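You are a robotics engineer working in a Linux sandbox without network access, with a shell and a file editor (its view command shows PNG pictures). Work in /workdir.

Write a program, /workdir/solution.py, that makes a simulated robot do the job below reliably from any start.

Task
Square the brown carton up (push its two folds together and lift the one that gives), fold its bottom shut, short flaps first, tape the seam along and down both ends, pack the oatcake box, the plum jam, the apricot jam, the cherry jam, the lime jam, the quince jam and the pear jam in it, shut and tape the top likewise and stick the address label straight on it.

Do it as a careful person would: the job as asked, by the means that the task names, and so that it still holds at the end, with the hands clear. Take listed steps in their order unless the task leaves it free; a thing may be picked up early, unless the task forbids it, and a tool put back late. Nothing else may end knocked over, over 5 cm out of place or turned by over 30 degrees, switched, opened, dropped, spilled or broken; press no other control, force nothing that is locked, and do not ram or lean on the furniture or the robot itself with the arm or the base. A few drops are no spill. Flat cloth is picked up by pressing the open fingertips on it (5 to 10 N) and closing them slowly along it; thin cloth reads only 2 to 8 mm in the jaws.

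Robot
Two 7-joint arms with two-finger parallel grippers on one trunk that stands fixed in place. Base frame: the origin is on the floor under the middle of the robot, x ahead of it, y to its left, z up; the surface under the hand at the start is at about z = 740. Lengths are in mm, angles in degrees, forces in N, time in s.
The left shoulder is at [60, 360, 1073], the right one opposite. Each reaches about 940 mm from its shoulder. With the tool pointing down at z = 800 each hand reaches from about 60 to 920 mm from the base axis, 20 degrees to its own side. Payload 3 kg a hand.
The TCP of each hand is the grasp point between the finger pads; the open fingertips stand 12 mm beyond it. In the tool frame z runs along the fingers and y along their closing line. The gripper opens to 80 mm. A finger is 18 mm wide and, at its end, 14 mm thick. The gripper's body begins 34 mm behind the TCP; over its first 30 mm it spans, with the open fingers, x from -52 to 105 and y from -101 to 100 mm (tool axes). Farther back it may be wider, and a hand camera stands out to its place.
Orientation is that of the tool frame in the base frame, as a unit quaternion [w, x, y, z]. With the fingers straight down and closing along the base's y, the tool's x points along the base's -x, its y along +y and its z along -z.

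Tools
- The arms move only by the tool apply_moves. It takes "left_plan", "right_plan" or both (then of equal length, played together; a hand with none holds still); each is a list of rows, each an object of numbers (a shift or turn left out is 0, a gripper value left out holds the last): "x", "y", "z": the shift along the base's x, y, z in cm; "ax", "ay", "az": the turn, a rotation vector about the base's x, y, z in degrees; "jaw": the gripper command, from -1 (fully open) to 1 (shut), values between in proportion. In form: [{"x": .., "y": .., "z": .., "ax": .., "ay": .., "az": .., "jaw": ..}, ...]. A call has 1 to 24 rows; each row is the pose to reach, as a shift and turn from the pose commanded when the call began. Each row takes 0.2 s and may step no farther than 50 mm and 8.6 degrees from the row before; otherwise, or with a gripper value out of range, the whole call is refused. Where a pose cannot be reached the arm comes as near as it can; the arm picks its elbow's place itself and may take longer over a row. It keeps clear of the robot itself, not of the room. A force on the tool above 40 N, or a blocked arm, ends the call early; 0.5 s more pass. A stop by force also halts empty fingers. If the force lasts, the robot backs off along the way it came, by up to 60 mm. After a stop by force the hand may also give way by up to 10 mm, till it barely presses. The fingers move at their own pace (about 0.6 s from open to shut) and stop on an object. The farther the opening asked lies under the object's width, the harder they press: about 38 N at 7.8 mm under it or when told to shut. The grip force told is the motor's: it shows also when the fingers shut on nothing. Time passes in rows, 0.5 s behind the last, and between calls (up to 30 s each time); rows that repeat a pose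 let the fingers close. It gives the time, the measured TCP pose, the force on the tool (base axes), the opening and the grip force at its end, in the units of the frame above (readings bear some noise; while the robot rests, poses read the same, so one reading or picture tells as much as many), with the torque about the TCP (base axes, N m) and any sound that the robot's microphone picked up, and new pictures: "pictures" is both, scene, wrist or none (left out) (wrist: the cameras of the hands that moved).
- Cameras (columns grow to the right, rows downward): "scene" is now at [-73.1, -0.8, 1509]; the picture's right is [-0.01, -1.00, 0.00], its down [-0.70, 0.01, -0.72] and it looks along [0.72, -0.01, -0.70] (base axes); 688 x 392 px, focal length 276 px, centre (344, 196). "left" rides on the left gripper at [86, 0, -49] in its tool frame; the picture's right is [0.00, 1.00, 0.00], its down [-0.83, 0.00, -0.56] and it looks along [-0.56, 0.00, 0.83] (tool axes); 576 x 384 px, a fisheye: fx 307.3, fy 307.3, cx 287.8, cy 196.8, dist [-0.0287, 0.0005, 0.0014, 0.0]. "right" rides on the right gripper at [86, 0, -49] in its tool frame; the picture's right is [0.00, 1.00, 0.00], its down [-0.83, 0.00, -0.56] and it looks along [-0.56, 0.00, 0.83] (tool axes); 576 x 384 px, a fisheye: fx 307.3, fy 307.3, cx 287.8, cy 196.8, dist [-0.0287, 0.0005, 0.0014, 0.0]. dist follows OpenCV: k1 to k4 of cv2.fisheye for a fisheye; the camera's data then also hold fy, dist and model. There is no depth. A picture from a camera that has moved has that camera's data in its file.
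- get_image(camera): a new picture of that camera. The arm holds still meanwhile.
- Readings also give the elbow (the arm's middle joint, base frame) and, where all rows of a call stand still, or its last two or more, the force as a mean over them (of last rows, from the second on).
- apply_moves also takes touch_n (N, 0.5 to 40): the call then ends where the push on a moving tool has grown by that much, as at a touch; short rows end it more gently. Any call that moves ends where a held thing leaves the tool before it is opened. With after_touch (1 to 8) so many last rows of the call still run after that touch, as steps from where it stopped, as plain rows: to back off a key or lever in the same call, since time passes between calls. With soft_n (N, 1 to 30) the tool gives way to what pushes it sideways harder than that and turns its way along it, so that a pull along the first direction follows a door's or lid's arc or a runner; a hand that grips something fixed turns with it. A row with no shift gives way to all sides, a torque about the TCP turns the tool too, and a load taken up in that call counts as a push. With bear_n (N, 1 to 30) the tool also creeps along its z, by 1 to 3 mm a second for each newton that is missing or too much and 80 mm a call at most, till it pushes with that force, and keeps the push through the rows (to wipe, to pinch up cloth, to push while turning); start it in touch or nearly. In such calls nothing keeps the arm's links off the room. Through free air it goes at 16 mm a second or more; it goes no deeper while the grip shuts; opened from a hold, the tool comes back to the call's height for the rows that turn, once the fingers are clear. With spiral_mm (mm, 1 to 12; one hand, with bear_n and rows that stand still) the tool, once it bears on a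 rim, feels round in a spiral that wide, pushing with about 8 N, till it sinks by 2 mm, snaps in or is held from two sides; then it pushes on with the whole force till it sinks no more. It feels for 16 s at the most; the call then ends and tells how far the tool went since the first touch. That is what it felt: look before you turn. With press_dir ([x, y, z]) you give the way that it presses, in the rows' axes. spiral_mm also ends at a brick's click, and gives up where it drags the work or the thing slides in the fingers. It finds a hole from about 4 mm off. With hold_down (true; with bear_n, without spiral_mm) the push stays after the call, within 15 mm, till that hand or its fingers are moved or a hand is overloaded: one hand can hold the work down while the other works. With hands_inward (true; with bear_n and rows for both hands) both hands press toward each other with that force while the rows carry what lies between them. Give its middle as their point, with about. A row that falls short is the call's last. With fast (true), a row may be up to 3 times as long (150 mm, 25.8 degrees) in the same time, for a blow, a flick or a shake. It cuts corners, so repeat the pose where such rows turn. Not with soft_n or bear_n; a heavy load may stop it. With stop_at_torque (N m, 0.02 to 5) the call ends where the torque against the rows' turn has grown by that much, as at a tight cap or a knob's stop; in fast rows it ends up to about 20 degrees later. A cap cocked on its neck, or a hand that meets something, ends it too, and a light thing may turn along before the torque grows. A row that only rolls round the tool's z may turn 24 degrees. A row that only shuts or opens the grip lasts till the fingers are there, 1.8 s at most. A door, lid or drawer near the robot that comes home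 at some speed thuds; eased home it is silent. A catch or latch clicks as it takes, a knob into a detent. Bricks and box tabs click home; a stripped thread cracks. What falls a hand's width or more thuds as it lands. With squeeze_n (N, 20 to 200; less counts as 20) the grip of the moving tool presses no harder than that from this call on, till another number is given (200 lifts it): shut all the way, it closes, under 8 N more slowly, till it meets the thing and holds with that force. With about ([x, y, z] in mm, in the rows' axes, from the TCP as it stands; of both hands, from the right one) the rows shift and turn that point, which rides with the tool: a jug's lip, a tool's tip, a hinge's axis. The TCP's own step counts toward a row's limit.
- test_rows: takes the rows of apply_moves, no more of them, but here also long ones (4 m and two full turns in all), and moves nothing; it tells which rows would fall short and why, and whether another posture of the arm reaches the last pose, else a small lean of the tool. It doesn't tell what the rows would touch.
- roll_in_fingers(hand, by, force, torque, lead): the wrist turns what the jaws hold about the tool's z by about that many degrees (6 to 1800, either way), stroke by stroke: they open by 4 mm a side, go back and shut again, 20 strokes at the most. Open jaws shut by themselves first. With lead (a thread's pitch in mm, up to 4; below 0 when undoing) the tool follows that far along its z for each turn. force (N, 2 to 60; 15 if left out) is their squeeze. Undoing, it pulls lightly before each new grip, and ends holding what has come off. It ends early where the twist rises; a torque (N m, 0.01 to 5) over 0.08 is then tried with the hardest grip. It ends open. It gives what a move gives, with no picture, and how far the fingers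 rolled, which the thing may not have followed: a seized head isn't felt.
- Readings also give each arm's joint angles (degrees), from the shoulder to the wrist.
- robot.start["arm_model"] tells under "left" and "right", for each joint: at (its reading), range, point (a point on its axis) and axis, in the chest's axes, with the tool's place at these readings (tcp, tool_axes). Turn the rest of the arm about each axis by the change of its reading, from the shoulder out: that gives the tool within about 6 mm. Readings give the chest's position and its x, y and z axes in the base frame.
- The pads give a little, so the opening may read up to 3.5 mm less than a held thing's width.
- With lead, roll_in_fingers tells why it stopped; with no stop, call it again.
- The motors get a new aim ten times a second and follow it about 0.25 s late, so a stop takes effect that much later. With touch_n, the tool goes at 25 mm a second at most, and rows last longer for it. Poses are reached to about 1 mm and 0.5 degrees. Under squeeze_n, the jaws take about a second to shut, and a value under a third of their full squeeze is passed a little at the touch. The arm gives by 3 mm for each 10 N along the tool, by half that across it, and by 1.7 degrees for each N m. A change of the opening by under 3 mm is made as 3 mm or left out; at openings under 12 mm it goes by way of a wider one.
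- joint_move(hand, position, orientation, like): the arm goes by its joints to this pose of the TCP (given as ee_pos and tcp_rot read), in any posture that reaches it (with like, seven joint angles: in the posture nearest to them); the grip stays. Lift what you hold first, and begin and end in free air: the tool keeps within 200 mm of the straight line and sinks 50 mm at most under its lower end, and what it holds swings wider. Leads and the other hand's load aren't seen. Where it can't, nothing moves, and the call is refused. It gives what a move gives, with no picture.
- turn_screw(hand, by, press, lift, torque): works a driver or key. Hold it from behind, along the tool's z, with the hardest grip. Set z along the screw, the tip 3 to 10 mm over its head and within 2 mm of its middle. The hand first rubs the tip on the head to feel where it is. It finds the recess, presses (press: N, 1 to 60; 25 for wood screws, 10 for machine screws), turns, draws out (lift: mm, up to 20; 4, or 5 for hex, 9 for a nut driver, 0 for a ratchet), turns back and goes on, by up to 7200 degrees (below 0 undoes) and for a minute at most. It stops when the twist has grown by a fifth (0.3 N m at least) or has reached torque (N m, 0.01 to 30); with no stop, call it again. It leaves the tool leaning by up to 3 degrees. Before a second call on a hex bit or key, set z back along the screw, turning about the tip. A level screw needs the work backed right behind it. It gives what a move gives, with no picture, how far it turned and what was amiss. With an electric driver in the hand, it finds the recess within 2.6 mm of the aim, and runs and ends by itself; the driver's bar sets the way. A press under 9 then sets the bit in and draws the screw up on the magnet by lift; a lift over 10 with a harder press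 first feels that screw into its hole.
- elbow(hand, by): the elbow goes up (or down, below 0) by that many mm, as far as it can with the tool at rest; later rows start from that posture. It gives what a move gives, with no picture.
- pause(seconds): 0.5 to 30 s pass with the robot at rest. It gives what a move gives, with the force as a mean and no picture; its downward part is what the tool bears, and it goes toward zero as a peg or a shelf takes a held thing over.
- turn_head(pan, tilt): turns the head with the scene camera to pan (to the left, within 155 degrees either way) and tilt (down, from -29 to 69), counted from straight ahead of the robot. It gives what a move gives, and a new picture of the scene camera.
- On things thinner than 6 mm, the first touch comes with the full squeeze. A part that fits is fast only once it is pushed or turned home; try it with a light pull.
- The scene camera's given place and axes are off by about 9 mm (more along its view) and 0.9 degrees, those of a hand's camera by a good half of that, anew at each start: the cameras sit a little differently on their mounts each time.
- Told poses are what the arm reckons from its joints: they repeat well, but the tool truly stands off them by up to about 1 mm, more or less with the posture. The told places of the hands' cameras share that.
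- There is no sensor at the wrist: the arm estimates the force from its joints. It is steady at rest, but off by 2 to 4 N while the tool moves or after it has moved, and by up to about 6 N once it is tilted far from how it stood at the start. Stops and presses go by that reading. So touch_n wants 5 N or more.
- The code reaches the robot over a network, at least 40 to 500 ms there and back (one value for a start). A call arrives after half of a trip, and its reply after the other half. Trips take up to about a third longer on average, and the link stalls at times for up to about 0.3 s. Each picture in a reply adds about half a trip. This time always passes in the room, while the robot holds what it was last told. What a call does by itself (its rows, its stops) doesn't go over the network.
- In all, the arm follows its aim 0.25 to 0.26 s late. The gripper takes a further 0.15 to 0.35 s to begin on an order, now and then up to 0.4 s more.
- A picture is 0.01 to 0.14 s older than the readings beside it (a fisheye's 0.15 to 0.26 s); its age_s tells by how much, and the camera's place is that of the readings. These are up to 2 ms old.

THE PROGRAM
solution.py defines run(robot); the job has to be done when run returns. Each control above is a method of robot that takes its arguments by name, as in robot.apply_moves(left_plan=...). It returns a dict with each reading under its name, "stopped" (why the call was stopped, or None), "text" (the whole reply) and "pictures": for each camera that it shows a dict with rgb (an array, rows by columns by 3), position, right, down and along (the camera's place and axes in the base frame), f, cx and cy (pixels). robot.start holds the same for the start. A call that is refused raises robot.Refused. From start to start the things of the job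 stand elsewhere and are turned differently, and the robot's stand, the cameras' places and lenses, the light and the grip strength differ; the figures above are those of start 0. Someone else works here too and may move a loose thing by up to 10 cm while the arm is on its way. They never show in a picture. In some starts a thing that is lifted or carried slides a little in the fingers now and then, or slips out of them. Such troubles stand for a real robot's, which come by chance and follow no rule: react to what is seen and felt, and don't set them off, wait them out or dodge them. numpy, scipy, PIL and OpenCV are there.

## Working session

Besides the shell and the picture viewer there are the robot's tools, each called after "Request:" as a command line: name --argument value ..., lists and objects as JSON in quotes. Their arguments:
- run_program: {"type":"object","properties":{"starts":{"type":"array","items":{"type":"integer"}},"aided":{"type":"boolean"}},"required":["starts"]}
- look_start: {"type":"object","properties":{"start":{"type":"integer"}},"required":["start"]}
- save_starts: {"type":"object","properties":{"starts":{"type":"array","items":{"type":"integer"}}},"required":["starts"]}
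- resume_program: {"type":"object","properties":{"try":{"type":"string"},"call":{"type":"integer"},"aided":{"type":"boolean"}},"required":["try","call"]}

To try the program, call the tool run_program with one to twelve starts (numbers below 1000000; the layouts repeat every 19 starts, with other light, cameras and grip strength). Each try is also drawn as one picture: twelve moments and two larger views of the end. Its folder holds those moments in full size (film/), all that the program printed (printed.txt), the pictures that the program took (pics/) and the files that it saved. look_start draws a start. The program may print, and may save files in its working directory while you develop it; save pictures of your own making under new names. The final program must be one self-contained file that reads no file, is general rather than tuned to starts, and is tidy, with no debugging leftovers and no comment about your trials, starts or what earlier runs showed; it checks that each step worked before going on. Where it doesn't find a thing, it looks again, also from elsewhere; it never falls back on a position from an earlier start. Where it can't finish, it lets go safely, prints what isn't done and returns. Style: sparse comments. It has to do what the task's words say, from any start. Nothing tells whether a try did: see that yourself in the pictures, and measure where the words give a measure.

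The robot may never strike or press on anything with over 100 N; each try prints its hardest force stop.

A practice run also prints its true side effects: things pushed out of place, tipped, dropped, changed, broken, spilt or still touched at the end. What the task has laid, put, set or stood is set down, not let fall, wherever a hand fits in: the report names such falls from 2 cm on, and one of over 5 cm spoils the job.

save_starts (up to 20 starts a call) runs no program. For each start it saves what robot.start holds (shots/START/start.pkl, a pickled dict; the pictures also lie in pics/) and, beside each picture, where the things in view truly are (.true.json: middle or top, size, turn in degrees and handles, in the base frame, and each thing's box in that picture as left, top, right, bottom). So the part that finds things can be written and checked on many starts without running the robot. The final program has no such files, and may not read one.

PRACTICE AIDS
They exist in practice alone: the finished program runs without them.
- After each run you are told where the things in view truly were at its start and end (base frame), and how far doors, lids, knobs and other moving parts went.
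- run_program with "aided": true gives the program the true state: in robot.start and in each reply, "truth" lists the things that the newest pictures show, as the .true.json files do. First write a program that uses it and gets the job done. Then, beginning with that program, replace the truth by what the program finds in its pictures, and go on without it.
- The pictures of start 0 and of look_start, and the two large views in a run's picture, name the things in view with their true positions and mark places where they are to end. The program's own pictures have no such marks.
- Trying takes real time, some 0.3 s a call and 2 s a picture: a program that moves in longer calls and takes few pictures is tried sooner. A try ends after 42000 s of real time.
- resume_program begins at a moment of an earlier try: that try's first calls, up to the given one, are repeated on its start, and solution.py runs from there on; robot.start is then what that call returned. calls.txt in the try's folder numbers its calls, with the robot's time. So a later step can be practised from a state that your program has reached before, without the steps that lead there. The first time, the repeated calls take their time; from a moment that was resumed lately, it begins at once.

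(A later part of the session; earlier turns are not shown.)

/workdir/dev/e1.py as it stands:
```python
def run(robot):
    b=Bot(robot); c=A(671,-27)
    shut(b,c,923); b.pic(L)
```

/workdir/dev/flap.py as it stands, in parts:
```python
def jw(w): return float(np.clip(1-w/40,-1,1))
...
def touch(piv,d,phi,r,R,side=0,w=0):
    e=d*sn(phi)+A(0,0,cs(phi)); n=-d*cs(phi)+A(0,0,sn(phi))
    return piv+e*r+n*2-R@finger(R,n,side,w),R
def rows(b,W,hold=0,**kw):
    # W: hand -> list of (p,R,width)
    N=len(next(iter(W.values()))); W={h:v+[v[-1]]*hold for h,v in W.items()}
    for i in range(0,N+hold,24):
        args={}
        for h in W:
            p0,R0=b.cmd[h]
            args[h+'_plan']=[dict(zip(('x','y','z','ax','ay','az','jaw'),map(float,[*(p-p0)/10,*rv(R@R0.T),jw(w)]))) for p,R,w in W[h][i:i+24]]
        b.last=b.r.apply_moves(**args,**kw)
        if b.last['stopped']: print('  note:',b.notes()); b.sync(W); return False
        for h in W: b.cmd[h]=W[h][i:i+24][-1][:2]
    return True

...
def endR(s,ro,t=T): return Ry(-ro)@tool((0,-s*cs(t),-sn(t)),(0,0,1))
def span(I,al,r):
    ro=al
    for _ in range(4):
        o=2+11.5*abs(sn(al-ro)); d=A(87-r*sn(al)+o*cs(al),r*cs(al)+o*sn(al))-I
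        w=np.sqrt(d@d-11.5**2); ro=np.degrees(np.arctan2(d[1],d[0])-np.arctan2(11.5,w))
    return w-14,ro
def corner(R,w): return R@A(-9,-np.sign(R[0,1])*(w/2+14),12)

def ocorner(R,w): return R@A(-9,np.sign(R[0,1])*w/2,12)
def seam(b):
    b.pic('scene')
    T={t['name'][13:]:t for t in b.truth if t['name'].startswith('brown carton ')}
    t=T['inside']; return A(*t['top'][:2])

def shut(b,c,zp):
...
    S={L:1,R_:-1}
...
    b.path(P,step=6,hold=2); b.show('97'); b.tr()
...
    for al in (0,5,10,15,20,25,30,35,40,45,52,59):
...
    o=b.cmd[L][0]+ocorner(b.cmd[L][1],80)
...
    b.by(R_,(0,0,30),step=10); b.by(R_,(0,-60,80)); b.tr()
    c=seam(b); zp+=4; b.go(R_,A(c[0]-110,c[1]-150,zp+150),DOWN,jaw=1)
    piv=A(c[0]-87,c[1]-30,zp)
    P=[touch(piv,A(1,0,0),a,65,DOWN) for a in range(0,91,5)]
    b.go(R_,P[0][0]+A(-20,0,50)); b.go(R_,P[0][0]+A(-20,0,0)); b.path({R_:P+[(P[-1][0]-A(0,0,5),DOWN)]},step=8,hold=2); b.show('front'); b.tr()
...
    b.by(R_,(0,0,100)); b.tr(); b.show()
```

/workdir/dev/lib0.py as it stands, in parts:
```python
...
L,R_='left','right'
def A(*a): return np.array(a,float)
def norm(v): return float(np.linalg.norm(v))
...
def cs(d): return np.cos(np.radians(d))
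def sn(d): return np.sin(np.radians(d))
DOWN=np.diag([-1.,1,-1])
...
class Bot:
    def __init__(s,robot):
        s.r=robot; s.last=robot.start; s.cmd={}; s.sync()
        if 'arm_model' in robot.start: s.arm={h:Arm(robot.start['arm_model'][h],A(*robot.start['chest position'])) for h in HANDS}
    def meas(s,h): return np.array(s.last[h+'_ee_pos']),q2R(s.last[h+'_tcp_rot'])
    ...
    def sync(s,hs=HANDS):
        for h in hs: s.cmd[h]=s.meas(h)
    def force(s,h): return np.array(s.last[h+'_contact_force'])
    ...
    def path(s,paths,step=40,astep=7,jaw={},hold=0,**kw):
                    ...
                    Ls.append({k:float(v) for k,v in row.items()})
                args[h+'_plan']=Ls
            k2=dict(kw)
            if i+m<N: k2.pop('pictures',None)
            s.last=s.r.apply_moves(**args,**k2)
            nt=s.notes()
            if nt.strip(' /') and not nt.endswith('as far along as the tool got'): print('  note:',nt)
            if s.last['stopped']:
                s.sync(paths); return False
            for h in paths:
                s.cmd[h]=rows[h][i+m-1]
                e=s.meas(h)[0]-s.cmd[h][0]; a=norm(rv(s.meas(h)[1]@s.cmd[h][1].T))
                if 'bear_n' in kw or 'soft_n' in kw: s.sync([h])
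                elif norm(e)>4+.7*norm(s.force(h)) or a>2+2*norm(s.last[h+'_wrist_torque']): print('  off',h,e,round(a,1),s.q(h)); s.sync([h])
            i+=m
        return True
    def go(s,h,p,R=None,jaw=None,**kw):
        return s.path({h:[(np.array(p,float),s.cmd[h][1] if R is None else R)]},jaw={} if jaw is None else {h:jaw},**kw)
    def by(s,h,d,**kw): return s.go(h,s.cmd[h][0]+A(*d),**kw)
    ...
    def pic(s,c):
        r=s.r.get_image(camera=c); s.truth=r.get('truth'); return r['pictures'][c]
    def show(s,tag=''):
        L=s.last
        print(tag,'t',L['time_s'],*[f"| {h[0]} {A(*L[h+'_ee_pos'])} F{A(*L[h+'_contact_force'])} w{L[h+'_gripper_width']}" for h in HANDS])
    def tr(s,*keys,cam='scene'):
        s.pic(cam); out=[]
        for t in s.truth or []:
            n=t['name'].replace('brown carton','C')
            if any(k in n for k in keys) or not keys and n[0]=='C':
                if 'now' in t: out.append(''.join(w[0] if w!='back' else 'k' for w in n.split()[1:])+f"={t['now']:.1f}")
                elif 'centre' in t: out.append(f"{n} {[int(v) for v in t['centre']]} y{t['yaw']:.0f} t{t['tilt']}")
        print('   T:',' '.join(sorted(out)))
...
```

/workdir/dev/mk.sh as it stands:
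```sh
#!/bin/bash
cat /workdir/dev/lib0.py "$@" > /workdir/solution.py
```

Request:
resume_program --try "020_start0" --call 116 --aided true

```text
start 0: the program ran to its end; ended at 225 s after 27 calls; force stops 1, the hardest at 47 N; side effects: none; picture: runs/028_start0/film.png
truly, at the start (base frame, mm): oatcake box middle [719.0, 250.0, 770.0], turned 57.0 degrees; brown carton inside top [675.0, 70.0, 828.0], turned -90.0 degrees; plum jam middle [765.0, 368.0, 772.0], turned 77.0 degrees; apricot jam middle [563.0, 234.0, 772.0], turned 22.0 degrees; cherry jam middle [625.0, 432.0, 772.0], turned -41.0 degrees; lime jam middle [599.0, -341.0, 772.0], turned 100.0 degrees; quince jam middle [593.0, -466.0, 772.0], turned -20.0 degrees; pear jam middle [690.0, -287.0, 772.0], turned -75.0 degrees; address label middle [845.0, 295.0, 815.0], turned -90.0 degrees; brown carton back bottom flap middle [626.0, -100.0, 752.0], turned to 0.0 degrees (shut 90.0, open 0.0); brown carton back wall middle [720.0, -100.0, 752.0], turned to 178.0 degrees (shut 90.0, open 0.0); brown carton back top flap middle [814.0, -100.0, 752.0], turned to 0.0 degrees (shut 90.0, open 0.0); blue tape gun middle [834.0, -371.0, 769.0], turned 10.0 degrees; brown carton left bottom flap middle [630.0, 105.0, 749.0], turned to 0.0 degrees (shut 90.0, open 0.0); brown carton left wall middle [720.0, 105.0, 749.0], turned to 2.0 degrees (shut 90.0, open 0.0); brown carton front bottom flap middle [626.0, 70.0, 742.0], turned to 0.0 degrees (shut 90.0, open 0.0)
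truly, at the end (base frame, mm): brown carton middle [617.0, -91.0, 876.0], turned -59.0 degrees; oatcake box middle [730.0, 480.0, 770.0], turned 90.0 degrees; brown carton inside top [692.0, -47.0, 921.0], turned -59.0 degrees; plum jam middle [765.0, 368.0, 772.0], turned 77.0 degrees; apricot jam middle [570.0, 350.0, 772.0], turned -69.0 degrees; cherry jam middle [625.0, 432.0, 772.0], turned -41.0 degrees; lime jam middle [599.0, -341.0, 772.0], turned 100.0 degrees; quince jam middle [593.0, -466.0, 772.0], turned -20.0 degrees; pear jam middle [660.0, -519.0, 772.0], turned 15.0 degrees; address label middle [845.0, 295.0, 815.0], turned -90.0 degrees; brown carton left bottom flap middle [651.0, 22.0, 933.0], turned to 76.6 degrees (shut 90.0, open 0.0); brown carton left wall middle [630.0, 58.0, 876.0], turned to 89.9 degrees (shut 90.0, open 0.0); brown carton front bottom flap middle [623.0, -87.0, 970.0], turned to 9.2 degrees (shut 90.0, open 0.0); brown carton back bottom flap middle [760.0, -6.0, 970.0], turned to 10.3 degrees (shut 90.0, open 0.0); brown carton back wall middle [766.0, -2.0, 876.0], turned to 90.1 degrees (shut 90.0, open 0.0); brown carton left top flap middle [630.0, 58.0, 787.0], turned to 0.0 degrees (shut 90.0, open 0.0)
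truly, parts that move: brown carton back bottom flap turns from 90 (shut) to 0 (open) degrees: 0 at the start, 0 to 51.7 on the way, 10.3 at the end; brown carton back wall turns from 90 (shut) to 0 (open) degrees: 178 at the start, 87.9 to 178 on the way, 90.1 at the end; brown carton back top flap turns from 90 (shut) to 0 (open) degrees: 0 at the start, 0 to 1.4 on the way, 1.4 at the end; brown carton left bottom flap turns from 90 (shut) to 0 (open) degrees: 0 at the start, 0 to 96.1 on the way, 76.6 at the end; brown carton left wall turns from 90 (shut) to 0 (open) degrees: 2 at the start, 2 to 92.1 on the way, 89.9 at the end; brown carton front bottom flap turns from 90 (shut) to 0 (open) degrees: 0 at the start, 0 to 22.2 on the way, 9.2 at the end; brown carton right bottom flap turns from 90 (shut) to 0 (open) degrees: -0.1 at the start, -0.1 to 96.6 on the way, 79.9 at the end; brown carton right wall turns from 90 (shut) to 0 (open) degrees: 89.9 at the start, 88.7 to 90.4 on the way, 90.4 at the end
97 t 182.6 | l [730.1  72.5 954.9] F[ 3.7 -6.2  5.7] w79.7 | r [ 730.3 -126.8  954.9] F[2.9 6.6 6.1] w79.4
   T: C [584, -26, 876] y-90 t90 kbf=0.1 kw=91.2 lbf=96.1 lw=88.8 rbf=96.6 rw=88.8
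59 t 189.9 | l [706.1  74.2 949.4] F[ 4.4 -3.2  8.9] w33.0 | r [ 706.7 -128.4  950. ] F[ 1.4  2.3 11.5] w32.6
   T: C [578, -26, 876] y-90 t90 kbf=51.7 kw=91.1 lbf=93.6 lw=88.9 rbf=93.2 rw=88.9
{'left': array([726.8,  69. , 941.9]), 'right': array([ 726.8, -123. ,  941.9])} 32.761024513202415 33.89446462080773
lift t 192.1 | l [708.4  75.6 954.4] F[ 5.7 -1.7  1.7] w33.3 | r [ 708.7 -129.5  955.2] F[1.  1.8 3. ] w33.0
   T: C [575, -26, 876] y-90 t90 kbf=49.5 kw=91.2 lbf=86.3 lw=88.8 rbf=88.2 rw=88.8
open t 195.6 | l [687.7  77.5 952.7] F[ 4.  -0.3 -3. ] w76.5 | r [ 687.  -131.4  952.6] F[ 1.7  1.4 -1.2] w76.8
   T: C [558, -25, 876] y-90 t90 kbf=23.8 kw=91.3 lbf=81.2 lw=88.7 rbf=86.6 rw=88.7
35.95408910814926 60.15366334167413
flat t 199.4 | l [683.9  77.1 936.4] F[4.5 0.1 1.2] w79.7 | r [ 683.3 -132.   936.3] F[ 0.  -0.5 -1.5] w79.7
   T: C [546, -25, 876] y-90 t90 kbf=23.4 kw=91.1 lbf=83.6 lw=88.9 rbf=86.2 rw=88.9
narrow t 203.7 | l [714.5  76.6 934.2] F[2.  0.6 3.6] w20.5 | r [ 683.2 -131.9  936.8] F[ 0.4 -0.6 -0.3] w79.7
   T: C [544, -32, 876] y-91 t90 kbf=23.4 kw=88.3 lbf=92.2 ltf=0.0 lw=91.7 rbf=79.9
  note: stopped in row 20 (right hand): the force on the tool passed its limit at 47 N (the readings are from after the stop); the commanded pose is now the measured one
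front t 218.3 | l [722.   85.1 934.5] F[8.  4.6 1.6] w21.4 | r [601.2 -62.5 971.9] F[-4.7 -7.9  6.6] w0.0
   T: C [608, -77, 877] y-65 t90 fbf=22.2 kbf=3.5 kw=91.8 lbf=91.1 lw=88.2 rbf=79.6
wide t 223.2 | l [689.7  84.7 936.5] F[8.1 2.9 7.3] w80.0 | r [599.6 -60.9 971.9] F[-5.1 -5.8  6.2] w0.0
   T: C [617, -91, 876] y-59 t90 fbf=9.2 kbf=10.4 kw=90.1 lbf=76.6 ltf=0.0 lw=89.9
 t 224.6 | l [687.1  81.5 931.4] F[ 2.9  0.4 -3.5] w79.7 | r [ 600.2  -60.2 1069.5] F[ 0.6 -0.5 -0.7] w0.0
```

```bash
cd /workdir; python3 - <<'E'
s=open('dev/flap.py').read()
s=s[:s.index("def shut(")]+'''
def shut(b,c,zp):
    xi=17; F=(0,10,20,30,40,50,60,70,80,90,97)
    R=endR(1,26); sd=-np.sign(R[0,1])
    P={L:[touch(A(c[0],c[1]+122,zp),A(0,-1,0),f,r,R,sd,80) for f,r in zip(F,(60,57,53,48,42,36,31,28,27,26,26))]}
    for p,_ in P[L]: p[0]=c[0]+xi-corner(R,80)[0]
    P[L].append((P[L][-1][0]-A(0,0,6),R))
    R=endR(-1,0,7)
    P[R_]=[touch(A(c[0]-40,c[1]-122,zp),A(0,1,0),f,r,R) for f,r in zip(F,(60,58,55,51,46,42,38,36,35,35,35))]
    for p,_ in P[R_]: p[0]=c[0]-42
    P[R_].append((P[R_][-1][0]-A(0,0,7),R))
    S={L:1,R_:-1}
    b.path({h:[(P[h][0][0]+A(0,s*70,100),P[h][0][1]),(P[h][0][0]+A(0,s*30,0),P[h][0][1])] for h,s in S.items()},jaw={L:-1,R_:jw(40)})
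    b.path(P,step=6,hold=2); b.show('97'); b.tr()
    I=b.cmd[L][0]+corner(b.cmd[L][1],80); W=[]
    for al in (0,5,10,15,20,25,30,35,40,45,52,59):
        w,ro=span(A(xi,-5),al,48); R=endR(1,ro); prev=W[-1][:2] if W else b.cmd[L]
        W+=[(*prev,w),(I-corner(R,w),R,w)]
    rows(b,{L:W},hold=2); b.show(al); b.tr()
    O=b.cmd[L][0]+ocorner(b.cmd[L][1],w)
    def pose(o,ro,w): R=endR(1,ro); return o-ocorner(R,w),R,w
    rows(b,{L:[pose(O+A(0,0,2*k/4),ro-(ro-12)*k/4,w) for k in range(1,5)]},hold=2); b.show('lift'); b.tr()
    rows(b,{L:[pose(O+A(0,0,2),np.degrees(np.arcsin(sn(12)*w/v)),v) for v in np.arange(w+4,80.1,4)]},hold=2); b.show('open'); b.tr()
    d=O[[0,2]]-A(c[0]+87,zp+1); r=norm(d); a0=np.degrees(np.arctan2(-d[0],d[1]))
    rows(b,{L:[pose(A(c[0]+87-r*sn(a),O[1],zp+1+r*cs(a)),ro,80) for a,ro in zip(np.linspace(a0,100,12),np.linspace(5,-5,12))]},hold=2); b.show('flat'); b.tr()
    o=b.cmd[L][0]+ocorner(b.cmd[L][1],80)
    rows(b,{L:[pose(o,-5-(80-v)/10,v) for v in range(76,27,-4)]},hold=2); b.show('narrow')
    b.by(R_,(0,0,30),step=10); b.by(R_,(0,-60,80)); b.tr()
    c=seam(b); zp+=4; b.go(R_,A(c[0]-110,c[1]-150,zp+150),DOWN,jaw=1)
    piv=A(c[0]-87,c[1]-30,zp)
    P=[touch(piv,A(1,0,0),a,65,DOWN) for a in range(0,91,5)]
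    b.go(R_,P[0][0]+A(-20,0,50)); b.go(R_,P[0][0]+A(-20,0,0)); b.path({R_:P+[(P[-1][0]-A(0,0,5),DOWN)]},step=8,hold=2); b.show('front'); b.tr()
    rows(b,{L:[pose(o,-5-(80-v)/10,v) for v in range(32,81,4)]+[pose(o,ro,80) for ro in (-3,-1,0)]},hold=2); b.show('wide')
    b.by(R_,(0,0,100)); b.tr(); b.show()
'''
open('dev/flap.py','w').write(s)
E
dev/mk.sh dev/flap.py dev/e1.py
```

```text
(no output)
```

Request:
resume_program --try "020_start0" --call 116 --aided true

```text
start 0: the program ran to its end; ended at 223 s after 27 calls; force stops 3, the hardest at 50 N; side effects: parcel left bottom is still touched; picture: runs/029_start0/film.png
truly, at the start (base frame, mm): oatcake box middle [719.0, 250.0, 770.0], turned 57.0 degrees; brown carton inside top [675.0, 70.0, 828.0], turned -90.0 degrees; plum jam middle [765.0, 368.0, 772.0], turned 77.0 degrees; apricot jam middle [563.0, 234.0, 772.0], turned 22.0 degrees; cherry jam middle [625.0, 432.0, 772.0], turned -41.0 degrees; lime jam middle [599.0, -341.0, 772.0], turned 100.0 degrees; quince jam middle [593.0, -466.0, 772.0], turned -20.0 degrees; pear jam middle [690.0, -287.0, 772.0], turned -75.0 degrees; address label middle [845.0, 295.0, 815.0], turned -90.0 degrees; brown carton back bottom flap middle [626.0, -100.0, 752.0], turned to 0.0 degrees (shut 90.0, open 0.0); brown carton back wall middle [720.0, -100.0, 752.0], turned to 178.0 degrees (shut 90.0, open 0.0); brown carton back top flap middle [814.0, -100.0, 752.0], turned to 0.0 degrees (shut 90.0, open 0.0); blue tape gun middle [834.0, -371.0, 769.0], turned 10.0 degrees; brown carton left bottom flap middle [630.0, 105.0, 749.0], turned to 0.0 degrees (shut 90.0, open 0.0); brown carton left wall middle [720.0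, 105.0, 749.0], turned to 2.0 degrees (shut 90.0, open 0.0); brown carton front bottom flap middle [626.0, 70.0, 742.0], turned to 0.0 degrees (shut 90.0, open 0.0)
truly, at the end (base frame, mm): brown carton middle [616.0, -16.0, 876.0], turned -80.0 degrees; oatcake box middle [730.0, 480.0, 770.0], turned 90.0 degrees; brown carton inside top [701.0, -2.0, 921.0], turned -80.0 degrees; plum jam middle [765.0, 368.0, 772.0], turned 77.0 degrees; apricot jam middle [570.0, 350.0, 772.0], turned -69.0 degrees; cherry jam middle [625.0, 432.0, 772.0], turned -41.0 degrees; lime jam middle [599.0, -341.0, 772.0], turned 100.0 degrees; quince jam middle [593.0, -466.0, 772.0], turned -20.0 degrees; pear jam middle [660.0, -519.0, 772.0], turned 15.0 degrees; address label middle [845.0, 295.0, 815.0], turned -90.0 degrees; brown carton left bottom flap middle [679.0, 61.0, 949.0], turned to 53.2 degrees (shut 90.0, open 0.0); brown carton left wall middle [682.0, 96.0, 876.0], turned to 74.7 degrees (shut 90.0, open 0.0); brown carton front bottom flap middle [603.0, -19.0, 968.0], turned to -17.7 degrees (shut 90.0, open 0.0); brown carton back bottom flap middle [792.0, -32.0, 970.0], turned to -4.9 degrees (shut 90.0, open 0.0); brown carton left top flap middle [682.0, 96.0, 787.0], turned to -0.2 degrees (shut 90.0, open 0.0); brown carton back wall middle [789.0, -32.0, 876.0], turned to 105.3 degrees (shut 90.0, open 0.0)
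truly, parts that move: brown carton back bottom flap turns from 90 (shut) to 0 (open) degrees: 0 at the start, -12.1 to 0.1 on the way, -4.9 at the end; brown carton back wall turns from 90 (shut) to 0 (open) degrees: 178 at the start, 104.5 to 178 on the way, 105.3 at the end; brown carton back top flap turns from 90 (shut) to 0 (open) degrees: 0 at the start, 0 to 0 on the way, 0 at the end; brown carton left bottom flap turns from 90 (shut) to 0 (open) degrees: 0 at the start, 0 to 59.2 on the way, 53.2 at the end; brown carton left wall turns from 90 (shut) to 0 (open) degrees: 2 at the start, 2 to 89.9 on the way, 74.7 at the end; brown carton front bottom flap turns from 90 (shut) to 0 (open) degrees: 0 at the start, -27 to 0 on the way, -17.7 at the end; brown carton right bottom flap turns from 90 (shut) to 0 (open) degrees: -0.1 at the start, -0.1 to 40.4 on the way, 22.6 at the end; brown carton right wall turns from 90 (shut) to 0 (open) degrees: 89.9 at the start, 71.7 to 89.9 on the way, 73.4 at the end
  note: stopped in row 8 (right hand): the force on the tool passed its limit at 43 N (the readings are from after the stop); the commanded pose is now the measured one
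97 t 183.7 | l [737.6  83.7 972.8] F[4.  9.2 0.9] w79.7 | r [ 633.5 -143.8  940. ] F[-0.1 -9.2  0.8] w39.0
   T: C [611, -2, 876] y-91 t90 fbf=-18.6 kbf=-6.1 lbf=58.9 lw=77.0 rbf=33.0 rw=77.0
59 t 190.9 | l [712.4  81.4 968.5] F[6.  9.8 7.9] w32.6 | r [ 632.7 -142.4  940.5] F[-2.4 -8.2  1.8] w39.0
   T: C [610, -3, 876] y-91 t90 fbf=-14.0 kbf=-4.9 lbf=58.1 lw=79.4 rbf=32.7 rw=79.4
lift t 193.1 | l [712.4  78.  974.6] F[ 1.7  3.7 -1.5] w33.3 | r [ 633.2 -140.3  940.5] F[ 0.6 -4.4  1.7] w39.4
   T: C [607, -1, 876] y-89 t90 fbf=-10.7 kbf=-4.9 lbf=49.1 lw=78.4 rbf=29.6 rw=78.4
open t 196.7 | l [691.5  77.8 976.4] F[ 3.8  3.5 -0.6] w76.2 | r [ 632.5 -139.3  940.6] F[-0.5 -3.1  2.5] w39.0
   T: C [588, -4, 876] y-81 t90 fbf=-16.1 kbf=-9.1 lbf=48.6 lw=73.5 rbf=26.8 rw=73.5
  note: stopped in row 12 (left hand): the force on the tool passed its limit at 50 N (the readings are from after the stop); the commanded pose is now the measured one
flat t 200.0 | l [674.4  79.5 956. ] F[4.7 4.3 4.4] w79.4 | r [ 632.3 -139.5  939.8] F[ 0.3 -1.2  0.5] w39.0
   T: C [582, -6, 876] y-78 t90 fbf=-25.7 kbf=-8.1 lbf=59.2 lw=72.7 rbf=24.9 rw=72.7
narrow t 204.0 | l [700.8  80.  956.9] F[0.6 5.5 7.5] w27.2 | r [ 632.6 -140.1  939.9] F[ 1.4 -1.9  1. ] w39.4
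   T: C [582, -13, 876] y-79 t90 fbf=-18.7 kbf=-8.7 kw=105.8 lbf=53.7 lw=74.2 rbf=23.0
  off right [-2.1  5.  -0.1] 0.8 [ 17.5   9.3  18.3 109.6  -3.9  62.1  37.8]
  note: stopped in row 10 (right hand): the force on the tool passed its limit at 45 N (the readings are from after the stop); the commanded pose is now the measured one
front t 216.2 | l [705.1  82.7 956.9] F[4.3 1.3 3.7] w27.5 | r [ 595.4  -23.8 1021.1] F[-0.4 -3.6  8.2] w0.0
   T: C [626, -15, 876] y-79 t90 fbf=-15.3 kbf=-5.3 kw=107.8 lbf=45.0 ltf=-0.2 lw=72.2
wide t 220.8 | l [679.4  86.5 961.4] F[12.4  7.7 19.5] w78.7 | r [ 592.7  -23.7 1022.8] F[-8.4 -5.9 11.3] w0.0
   T: C [616, -16, 876] y-80 t90 fbf=-17.7 kbf=-4.9 kw=105.3 lbf=53.2 ltf=-0.2 lw=74.7
 t 222.1 | l [675.7  82.9 957. ] F[ 3.4  4.1 10.7] w80.0 | r [ 593.9  -23.5 1117.2] F[-0.1 -1.3 -0.6] w0.0
```

```bash
cd /workdir; sed -i 's/R_:jw(40)/R_:jw(18)/' dev/flap.py; python3 - <<'E'
s=open('dev/lib0.py').read()
s=s.replace("""                s.sync(paths); return False""","""                s.sync(paths)
                if 'touch_n' not in kw and s.strict: s.show('STOP'); s.tr(); raise SystemExit
                return False""").replace("s.r=robot;","s.r=robot; s.strict=True;")
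open('dev/lib0.py','w').write(s)
s=open('dev/flap.py').read()
s=s.replace("b.sync(W); return False","b.show('STOP'); b.tr(); raise SystemExit")
open('dev/flap.py','w').write(s)
E
dev/mk.sh dev/flap.py dev/e1.py
```

```text
(no output)
```

Request:
resume_program --try "020_start0" --call 116 --aided true

```text
start 0: the program ran to its end; ended at 184 s after 4 calls; force stops 1, the hardest at 44 N; side effects: parcel left bottom is still touched; parcel right bottom is still touched; picture: runs/030_start0/film.png
truly, at the start (base frame, mm): oatcake box middle [719.0, 250.0, 770.0], turned 57.0 degrees; brown carton inside top [675.0, 70.0, 828.0], turned -90.0 degrees; plum jam middle [765.0, 368.0, 772.0], turned 77.0 degrees; apricot jam middle [563.0, 234.0, 772.0], turned 22.0 degrees; cherry jam middle [625.0, 432.0, 772.0], turned -41.0 degrees; lime jam middle [599.0, -341.0, 772.0], turned 100.0 degrees; quince jam middle [593.0, -466.0, 772.0], turned -20.0 degrees; pear jam middle [690.0, -287.0, 772.0], turned -75.0 degrees; address label middle [845.0, 295.0, 815.0], turned -90.0 degrees; brown carton back bottom flap middle [626.0, -100.0, 752.0], turned to 0.0 degrees (shut 90.0, open 0.0); brown carton back wall middle [720.0, -100.0, 752.0], turned to 178.0 degrees (shut 90.0, open 0.0); brown carton back top flap middle [814.0, -100.0, 752.0], turned to 0.0 degrees (shut 90.0, open 0.0); blue tape gun middle [834.0, -371.0, 769.0], turned 10.0 degrees; brown carton left bottom flap middle [630.0, 105.0, 749.0], turned to 0.0 degrees (shut 90.0, open 0.0); brown carton left wall middle [720.0, 105.0, 749.0], turned to 2.0 degrees (shut 90.0, open 0.0); brown carton front bottom flap middle [626.0, 70.0, 742.0], turned to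 0.0 degrees (shut 90.0, open 0.0)
truly, at the end (base frame, mm): brown carton middle [610.0, 19.0, 876.0], turned -90.0 degrees; oatcake box middle [730.0, 480.0, 770.0], turned 90.0 degrees; brown carton inside top [697.0, 19.0, 921.0], turned -90.0 degrees; plum jam middle [765.0, 368.0, 772.0], turned 77.0 degrees; apricot jam middle [570.0, 350.0, 772.0], turned -69.0 degrees; cherry jam middle [625.0, 432.0, 772.0], turned -41.0 degrees; lime jam middle [599.0, -341.0, 772.0], turned 100.0 degrees; quince jam middle [593.0, -466.0, 772.0], turned -20.0 degrees; pear jam middle [660.0, -519.0, 772.0], turned 15.0 degrees; address label middle [845.0, 295.0, 815.0], turned -90.0 degrees; brown carton right bottom flap middle [693.0, -133.0, 961.0], turned to 27.6 degrees (shut 90.0, open 0.0); brown carton left bottom flap middle [672.0, 76.0, 961.0], turned to 29.9 degrees (shut 90.0, open 0.0); brown carton right wall middle [682.0, -149.0, 876.0], turned to 56.8 degrees (shut 90.0, open 0.0); brown carton left wall middle [684.0, 94.0, 876.0], turned to 56.8 degrees (shut 90.0, open 0.0); brown carton back bottom flap middle [767.0, -74.0, 969.0], turned to -14.7 degrees (shut 90.0, open 0.0); brown carton back wall middle [756.0, -74.0, 876.0], turned to 123.2 degrees (shut 90.0, open 0.0)
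truly, parts that move: brown carton back bottom flap turns from 90 (shut) to 0 (open) degrees: 0 at the start, -14.8 to 0.1 on the way, -14.7 at the end; brown carton back wall turns from 90 (shut) to 0 (open) degrees: 178 at the start, 119.4 to 178 on the way, 123.2 at the end; brown carton back top flap turns from 90 (shut) to 0 (open) degrees: 0 at the start, 0 to 0 on the way, 0 at the end; brown carton left bottom flap turns from 90 (shut) to 0 (open) degrees: 0 at the start, 0 to 30.6 on the way, 29.9 at the end; brown carton left wall turns from 90 (shut) to 0 (open) degrees: 2 at the start, 2 to 89.9 on the way, 56.8 at the end; brown carton front bottom flap turns from 90 (shut) to 0 (open) degrees: 0 at the start, 0 to 0 on the way, 0 at the end; brown carton right bottom flap turns from 90 (shut) to 0 (open) degrees: -0.1 at the start, -0.1 to 30.5 on the way, 27.6 at the end; brown carton right wall turns from 90 (shut) to 0 (open) degrees: 89.9 at the start, 56.8 to 89.9 on the way, 56.8 at the end
  note: stopped in row 8 (right hand): the force on the tool passed its limit at 44 N (the readings are from after the stop); the commanded pose is now the measured one
STOP t 183.8 | l [736.7  85.  974.4] F[3.6 7.8 7.7] w79.4 | r [ 632.8 -135.2  944.7] F[-1.2 -6.7  7. ] w17.9
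   T: C [610, 19, 876] y-90 t90 kbf=-14.7 kw=123.2 lbf=29.9 lw=56.8 rbf=27.6 rw=56.8
```

```bash
cd /workdir; cat > dev/e1.py <<'E'
def run(robot):
    b=Bot(robot); c=A(671,-27); S={L:1,R_:-1}
    P={h:(A(c[0],c[1]+s*128,1009+12.5),endR(s,0)) for h,s in S.items()}
    P={h:(A(c[0],c[1]+s*122,1009)+R@A(9,0,-2),R) for h,s in S.items() for R in [endR(s,0,0)]}
    b.path({h:[(p+A(0,0,60),R),(p+A(0,0,6),R)] for h,(p,R) in P.items()},jaw={L:0,R_:0},hold=3); b.show('free')
    for k in range(7):
        b.path({h:[(b.cmd[h][0]-A(0,0,2),b.cmd[h][1])] for h in S},hold=3)
        if b.force(R_)[2]>12: break
    b.show('press')
    for dx in (8,8,-16,-8):
        b.path({h:[(b.cmd[h][0]+A(dx,0,0),b.cmd[h][1])] for h in S},step=2,hold=3); b.show(dx); b.tr('C')
E
dev/mk.sh dev/flap.py dev/e1.py
```

```text
(no output)
```

Request:
resume_program --try "020_start0" --call 116 --aided true

```text
start 0: the program ran to its end; ended at 197 s after 16 calls; force stops 0; side effects: parcel left bottom is still touched; parcel right bottom is still touched; picture: runs/031_start0/film.png
truly, at the start (base frame, mm): oatcake box middle [719.0, 250.0, 770.0], turned 57.0 degrees; brown carton inside top [675.0, 70.0, 828.0], turned -90.0 degrees; plum jam middle [765.0, 368.0, 772.0], turned 77.0 degrees; apricot jam middle [563.0, 234.0, 772.0], turned 22.0 degrees; cherry jam middle [625.0, 432.0, 772.0], turned -41.0 degrees; lime jam middle [599.0, -341.0, 772.0], turned 100.0 degrees; quince jam middle [593.0, -466.0, 772.0], turned -20.0 degrees; pear jam middle [690.0, -287.0, 772.0], turned -75.0 degrees; address label middle [845.0, 295.0, 815.0], turned -90.0 degrees; brown carton back bottom flap middle [626.0, -100.0, 752.0], turned to 0.0 degrees (shut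 90.0, open 0.0); brown carton back wall middle [720.0, -100.0, 752.0], turned to 178.0 degrees (shut 90.0, open 0.0); brown carton back top flap middle [814.0, -100.0, 752.0], turned to 0.0 degrees (shut 90.0, open 0.0); blue tape gun middle [834.0, -371.0, 769.0], turned 10.0 degrees; brown carton left bottom flap middle [630.0, 105.0, 749.0], turned to 0.0 degrees (shut 90.0, open 0.0); brown carton left wall middle [720.0, 105.0, 749.0], turned to 2.0 degrees (shut 90.0, open 0.0); brown carton front bottom flap middle [626.0, 70.0, 742.0], turned to 0.0 degrees (shut 90.0, open 0.0)
truly, at the end (base frame, mm): brown carton middle [576.0, -27.0, 876.0], turned -90.0 degrees; oatcake box middle [730.0, 480.0, 770.0], turned 90.0 degrees; brown carton inside top [663.0, -27.0, 921.0], turned -90.0 degrees; plum jam middle [765.0, 368.0, 772.0], turned 77.0 degrees; apricot jam middle [570.0, 350.0, 772.0], turned -69.0 degrees; cherry jam middle [625.0, 432.0, 772.0], turned -41.0 degrees; lime jam middle [599.0, -341.0, 772.0], turned 100.0 degrees; quince jam middle [593.0, -466.0, 772.0], turned -20.0 degrees; pear jam middle [660.0, -519.0, 772.0], turned 15.0 degrees; address label middle [845.0, 295.0, 815.0], turned -90.0 degrees; brown carton left bottom flap middle [662.0, 94.0, 966.0], turned to 0.6 degrees (shut 90.0, open 0.0); brown carton right bottom flap middle [663.0, -149.0, 966.0], turned to 0.0 degrees (shut 90.0, open 0.0); brown carton left wall middle [663.0, 95.0, 876.0], turned to 89.9 degrees (shut 90.0, open 0.0); brown carton right wall middle [664.0, -149.0, 876.0], turned to 89.9 degrees (shut 90.0, open 0.0); brown carton back bottom flap middle [750.0, -27.0, 970.0], turned to 0.1 degrees (shut 90.0, open 0.0); brown carton front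 bottom flap middle [576.0, -27.0, 970.0], turned to 0.0 degrees (shut 90.0, open 0.0)
truly, parts that move: brown carton back bottom flap turns from 90 (shut) to 0 (open) degrees: 0 at the start, 0 to 0.1 on the way, 0.1 at the end; brown carton back wall turns from 90 (shut) to 0 (open) degrees: 178 at the start, 178 to 178 on the way, 178 at the end; brown carton back top flap turns from 90 (shut) to 0 (open) degrees: 0 at the start, 0 to 0 on the way, 0 at the end; brown carton left bottom flap turns from 90 (shut) to 0 (open) degrees: 0 at the start, 0 to 0.7 on the way, 0.6 at the end; brown carton left wall turns from 90 (shut) to 0 (open) degrees: 2 at the start, 2 to 89.9 on the way, 89.9 at the end; brown carton front bottom flap turns from 90 (shut) to 0 (open) degrees: 0 at the start, 0 to 0 on the way, 0 at the end; brown carton right bottom flap turns from 90 (shut) to 0 (open) degrees: -0.1 at the start, -0.2 to 0.1 on the way, 0 at the end; brown carton right wall turns from 90 (shut) to 0 (open) degrees: 89.9 at the start, 89.9 to 89.9 on the way, 89.9 at the end
free t 178.1 | l [ 670.9   96.8 1024.5] F[ 1.7 -0.2 -2.2] w40.6 | r [ 671. -151. 1024.] F[ 0.9 -1.  -1.7] w39.0
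press t 187.0 | l [ 671.    96.1 1017.9] F[ 2.5 -0.8 11.4] w40.6 | r [ 670.8 -150.8 1018.4] F[ 0.9  0.5 13.4] w39.0
8 t 189.1 | l [ 679.2   96.6 1017.6] F[ 1.2 -0.8 10.5] w40.6 | r [ 678.9 -150.5 1018.2] F[ 0.1  0.4 11.4] w39.0
   T: C [592, -27, 876] y-90 t90 fbf=0.0 kbf=0.1 lbf=0.3 lw=89.9 rbf=-0.0 rw=89.9
8 t 191.4 | l [ 686.2   96.1 1017.1] F[ 1.2 -0.9  7.7] w40.6 | r [ 686.  -150.7 1017.5] F[-1.6 -0.8 10.7] w39.0
   T: C [599, -27, 876] y-90 t90 fbf=0.0 kbf=0.1 lbf=0.7 lw=89.9 rbf=-0.0 rw=89.9
-16 t 194.6 | l [ 671.4   96.2 1017.8] F[ 3.  -0.4 11.7] w40.6 | r [ 671.3 -151.2 1018.3] F[ 2.4  0.7 11.8] w39.0
   T: C [585, -27, 876] y-90 t90 fbf=0.0 kbf=0.1 lbf=0.4 lw=89.9 rbf=-0.2 rw=89.9
-8 t 196.9 | l [ 663.1   96.1 1017.4] F[ 3.8 -0.5 10.3] w40.6 | r [ 662.9 -150.8 1017.9] F[ 1.9  0.8 13.2] w39.0
   T: C [576, -27, 876] y-90 t90 fbf=0.0 kbf=0.1 lbf=0.6 lw=89.9 rbf=0.0 rw=89.9
```

```bash
cd /workdir; python3 - <<'E'
s=open('dev/flap.py').read()
s=s[:s.index("def shut(")]+'''
def shut(b,c,zp):
    S={L:1,R_:-1}; P={}; xi=22
    for h,s in S.items():
        R=endR(s,30); piv=A(c[0],c[1]+s*122,zp); d=A(0,-s,0); sd=-np.sign(R[0,1])
        P[h]=[touch(piv,d,f,r,R,sd,80) for f,r in zip((0,10,20,30,40,50,60,70,80,90,97),(60,57,53,48,42,36,31,28,26,25,25))]
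        for p,_ in P[h]: p[0]=c[0]+xi-corner(R,80)[0]
        P[h].append((P[h][-1][0]-A(0,s*2,9),R))
    b.path({h:[(P[h][0][0]+A(0,s*70,100),P[h][0][1]),(P[h][0][0]+A(0,s*30,0),P[h][0][1])] for h,s in S.items()},jaw={L:-1,R_:-1})
    b.path(P,step=6,hold=2); b.show('97'); b.tr()
    I={h:b.cmd[h][0]+corner(b.cmd[h][1],80) for h in S}
    W={h:[] for h in S}
    for al in (0,5,10,15,20,25,30,35,40,46,53,60):
        w,ro=span(A(xi,-8),al,52-al*.22)
        for h,s in S.items():
            R=endR(s,ro); prev=W[h][-1][:2] if W[h] else b.cmd[h]
            W[h]+=[(*prev,w),(I[h]-corner(R,w),R,w)]
    rows(b,W,hold=2); b.show(al); b.tr()
    O=b.cmd[L][0]+ocorner(b.cmd[L][1],w); print(O-A(c[0],c[1],zp+4),I[L]-A(c[0],c[1],zp+4),w,ro)
    def two(i,o):
        d=o-i; w=np.hypot(d[0],d[2])-14; R=endR(1,np.degrees(np.arctan2(d[2],d[0])))
        return i-corner(R,w),R,w
    up=A(0,0,12); i0=I[L]; i1=i0-A(42,0,0)
    rows(b,{L:[two(i0+up*k/3,O+up*k/4) for k in (1,2,3)]},hold=1); b.show('lift')
    rows(b,{L:[two(i0+up+(i1-i0)*k/8,O+up*.75) for k in range(1,9)]},hold=3)
    rows(b,{L:[two(i1+up*k/4,O+up*k*.75/4) for k in (3,2,1,0)]},hold=2); b.show('stepped'); b.tr()
    b.by(R_,(0,0,11),step=4); b.by(R_,(0,-60,10),step=15); b.by(R_,(0,0,80)); b.show('right off'); b.tr()
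    o1=A(O[0]-2,O[1],zp+4-6)
    rows(b,{L:[two(i1,O+(o1-O)*k/8) for k in range(1,9)]},hold=2); b.show('flat'); b.tr()
    i2=A(o1[0]-50,o1[1],o1[2]); up=A(0,0,15)
    rows(b,{L:[two(i1+up*k/3,o1) for k in (1,2,3)]+[two(i1+up+A(i2[0]-i1[0],0,0)*k/7,o1) for k in range(1,8)]},hold=2)
    rows(b,{L:[two(i2+up*k/5,o1) for k in (2,1,0)]},hold=2); b.show('narrow'); b.tr()
    c=seam(b); zp+=4; b.go(R_,A(c[0]-110,c[1]-150,zp+150),DOWN,jaw=1)
    piv=A(c[0]-87,c[1]-20,zp)
    P=[touch(piv,A(1,0,0),a,72-a*.2,DOWN) for a in range(0,91,5)]
    b.go(R_,P[0][0]+A(-20,0,50)); b.go(R_,P[0][0]+A(-20,0,0)); b.path({R_:P+[(P[-1][0]-A(0,0,7),DOWN)]},step=8,hold=2); b.show('front'); b.tr()
    i3=o1-A(93,0,0)
    rows(b,{L:[two(i2+up*k/5,o1) for k in (1,2,3)]+[two(i2+up*.6+(i3-i2)*k/10,o1) for k in range(1,11)]},hold=2)
    rows(b,{L:[two(i3+up*k/5,o1) for k in (2,1,0)]},hold=2); b.show('wide')
    b.by(R_,(0,0,100)); b.tr(); b.show()
'''
open('dev/flap.py','w').write(s)
E
cat > dev/e1.py <<'E'
def run(robot):
    b=Bot(robot); c=A(671,-27)
    shut(b,c,923); b.pic(L)
E
dev/mk.sh dev/flap.py dev/e1.py
```

```text
(no output)
```

Request:
resume_program --try "020_start0" --call 116 --aided true

```text
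start 0: the program ran to its end; ended at 221 s after 27 calls; force stops 1, the hardest at 46 N; side effects: parcel back is still touched; parcel left bottom is still touched; parcel back bottom is still touched; parcel front bottom is still touched; picture: runs/032_start0/film.png
truly, at the start (base frame, mm): oatcake box middle [719.0, 250.0, 770.0], turned 57.0 degrees; brown carton inside top [675.0, 70.0, 828.0], turned -90.0 degrees; plum jam middle [765.0, 368.0, 772.0], turned 77.0 degrees; apricot jam middle [563.0, 234.0, 772.0], turned 22.0 degrees; cherry jam middle [625.0, 432.0, 772.0], turned -41.0 degrees; lime jam middle [599.0, -341.0, 772.0], turned 100.0 degrees; quince jam middle [593.0, -466.0, 772.0], turned -20.0 degrees; pear jam middle [690.0, -287.0, 772.0], turned -75.0 degrees; address label middle [845.0, 295.0, 815.0], turned -90.0 degrees; brown carton back bottom flap middle [626.0, -100.0, 752.0], turned to 0.0 degrees (shut 90.0, open 0.0); brown carton back wall middle [720.0, -100.0, 752.0], turned to 178.0 degrees (shut 90.0, open 0.0); brown carton back top flap middle [814.0, -100.0, 752.0], turned to 0.0 degrees (shut 90.0, open 0.0); blue tape gun middle [834.0, -371.0, 769.0], turned 10.0 degrees; brown carton left bottom flap middle [630.0, 105.0, 749.0], turned to 0.0 degrees (shut 90.0, open 0.0); brown carton left wall middle [720.0, 105.0, 749.0], turned to 2.0 degrees (shut 90.0, open 0.0); brown carton front bottom flap middle [626.0, 70.0, 742.0], turned to 0.0 degrees (shut 90.0, open 0.0)
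truly, at the end (base frame, mm): brown carton middle [605.0, -56.0, 876.0], turned -68.0 degrees; oatcake box middle [730.0, 480.0, 770.0], turned 90.0 degrees; brown carton inside top [686.0, -23.0, 921.0], turned -68.0 degrees; plum jam middle [765.0, 368.0, 772.0], turned 77.0 degrees; apricot jam middle [570.0, 350.0, 772.0], turned -69.0 degrees; cherry jam middle [625.0, 432.0, 772.0], turned -41.0 degrees; lime jam middle [599.0, -341.0, 772.0], turned 100.0 degrees; quince jam middle [593.0, -466.0, 772.0], turned -20.0 degrees; pear jam middle [660.0, -519.0, 772.0], turned 15.0 degrees; address label middle [845.0, 295.0, 815.0], turned -90.0 degrees; brown carton front bottom flap middle [626.0, -48.0, 964.0], turned to 30.5 degrees (shut 90.0, open 0.0); brown carton left bottom flap middle [656.0, 48.0, 921.0], turned to 93.6 degrees (shut 90.0, open 0.0); brown carton back bottom flap middle [762.0, 3.0, 970.0], turned to 8.5 degrees (shut 90.0, open 0.0); brown carton left wall middle [641.0, 88.0, 876.0], turned to 88.5 degrees (shut 90.0, open 0.0); brown carton back wall middle [768.0, 6.0, 876.0], turned to 91.5 degrees (shut 90.0, open 0.0); brown carton right bottom flap middle [717.0, -98.0, 929.0], turned to 82.8 degrees (shut 90.0, open 0.0)
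truly, parts that move: brown carton back bottom flap turns from 90 (shut) to 0 (open) degrees: 0 at the start, 0 to 55.3 on the way, 8.5 at the end; brown carton back wall turns from 90 (shut) to 0 (open) degrees: 178 at the start, 87.9 to 178 on the way, 91.5 at the end; brown carton back top flap turns from 90 (shut) to 0 (open) degrees: 0 at the start, -1.5 to 0 on the way, -1.5 at the end; brown carton left bottom flap turns from 90 (shut) to 0 (open) degrees: 0 at the start, 0 to 102.4 on the way, 93.6 at the end; brown carton left wall turns from 90 (shut) to 0 (open) degrees: 2 at the start, 2 to 92.1 on the way, 88.5 at the end; brown carton front bottom flap turns from 90 (shut) to 0 (open) degrees: 0 at the start, 0 to 34 on the way, 30.5 at the end; brown carton right bottom flap turns from 90 (shut) to 0 (open) degrees: -0.1 at the start, -0.1 to 95.9 on the way, 82.8 at the end; brown carton right wall turns from 90 (shut) to 0 (open) degrees: 89.9 at the start, 87.7 to 90.2 on the way, 90.2 at the end
97 t 182.6 | l [733.   72.5 958. ] F[ 4.8 -3.6 12.7] w79.0 | r [ 733.  -127.   957.9] F[ 1.1  4.  12.5] w79.0
   T: C [585, -26, 876] y-90 t90 kbf=0.1 kw=91.2 lbf=95.3 lw=88.8 rbf=95.9 rw=88.8
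60 t 189.4 | l [713.3  73.6 947.7] F[ 3.3 -2.5 14.8] w33.0 | r [ 713.5 -128.1  948.1] F[ 1.9  3.2 15.2] w33.3
   T: C [584, -25, 876] y-90 t90 kbf=55.3 kw=91.3 lbf=94.9 lw=88.7 rbf=95.2 rw=88.7
[63.1 94.9 10.1] [ 22.   94.9 -14.1] 33.63357310701442 30.44546051600014
lift t 191.2 | l [713.7  74.2 951.3] F[ 2.7 -2.3  0.5] w33.3 | r [ 713.6 -128.1  948.4] F[ 1.4  2.8 16.3] w34.2
stepped t 196.4 | l [696.5  75.7 945.8] F[ 5.6  0.5 13.3] w72.6 | r [ 712.5 -127.9  948. ] F[-1.   1.2 16.7] w34.6
   T: C [574, -33, 876] y-86 t90 kbf=51.5 kw=92.3 lbf=93.9 lw=87.7 rbf=95.3 rw=87.7
right off t 200.7 | l [696.   74.9 943.6] F[ 4.4 -0.2  9.5] w73.0 | r [ 713.  -190.5 1040.5] F[ 0.3  0.4 -3. ] w33.6
   T: C [567, -33, 876] y-89 t90 kbf=27.0 kw=89.8 lbf=101.8 ltf=0.0 lw=90.2 rbf=84.0
flat t 203.7 | l [698.1  75.5 935.4] F[ 5.4 -0.4 10.1] w68.5 | r [ 712.7 -190.6 1040.7] F[ 0.7  0.1 -2.3] w33.6
   T: C [558, -32, 876] y-91 t90 kbf=27.1 kw=87.9 lbf=102.4 ltf=0.0 lw=92.1 rbf=80.4
narrow t 208.7 | l [713.7  75.2 934.7] F[4.8 0.2 2.5] w36.5 | r [ 712.9 -190.5 1040.6] F[ 0.8 -0.2 -1. ] w33.6
   T: C [556, -32, 876] y-90 t90 kbf=25.9 kw=87.9 lbf=95.7 ltf=0.0 lw=92.1 rbf=80.0
  note: stopped in row 2 (right hand): the force on the tool passed its limit at 46 N (the readings are from after the stop); the commanded pose is now the measured one
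STOP t 220.9 | l [722.2  85.4 935.2] F[ 8.6  4.4 -0.3] w37.1 | r [603.5 -50.  964.9] F[-4.2 -4.8  6.2] w0.0
   T: C [605, -56, 876] y-68 t90 fbf=30.5 kbf=8.5 kw=91.5 lbf=93.6 lw=88.5 rbf=82.8
```

```bash
cd /workdir; python3 - <<'E'
s=open('dev/flap.py').read()
a=s.index("    O=b.cmd[L][0]+ocorner"); e=s.index("    c=seam(b); zp+=4")
s=s[:a]+'''    def two(i,o):
        d=o-i; w=np.hypot(d[0],d[2])-14; R=endR(1,np.degrees(np.arctan2(d[2],d[0])))
        return i-corner(R,w),R,w
    def off(h):
        p,R=b.meas(h); b.go(h,p+A(0,0,7),R,step=4); b.show('lifted'); b.by(h,(0,S[h]*45,5),step=12)
    off(L); b.tr()
    y=I[L][1]; i1=A(c[0]-32,y,zp+4-11); O=i1+80*A(cs(33),0,sn(33))
    p,R,w=two(i1,O); b.go(L,p+A(0,45,40),R,jaw=jw(w),hold=1); b.go(L,p+A(0,0,30)); b.go(L,p,step=5,hold=2); b.show('stepped'); b.tr()
    off(R_); b.by(R_,(0,-20,80)); b.show('right off'); b.tr()
    rows(b,{L:[two(i1,i1+80*A(cs(a),0,sn(a))) for a in np.linspace(33,2,12)]},hold=2); b.show('flat'); b.tr()
    o1=i1+80*A(cs(2),0,sn(2))
    i2=o1-A(42,0,0); up=A(0,0,15)
    rows(b,{L:[two(i1+(up+A(0,0,6))*k/3,o1) for k in (1,2,3)]+[two(i1+up+A(i2[0]-i1[0],0,3)*k/9,o1) for k in range(1,10)]},hold=2)
    rows(b,{L:[two(i2+up*k/5,o1) for k in (3,2,1,0)]},hold=2); b.show('narrow'); b.tr()
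'''+s[e:]
open('dev/flap.py','w').write(s)
E
dev/mk.sh dev/flap.py dev/e1.py
```

```text
(no output)
```

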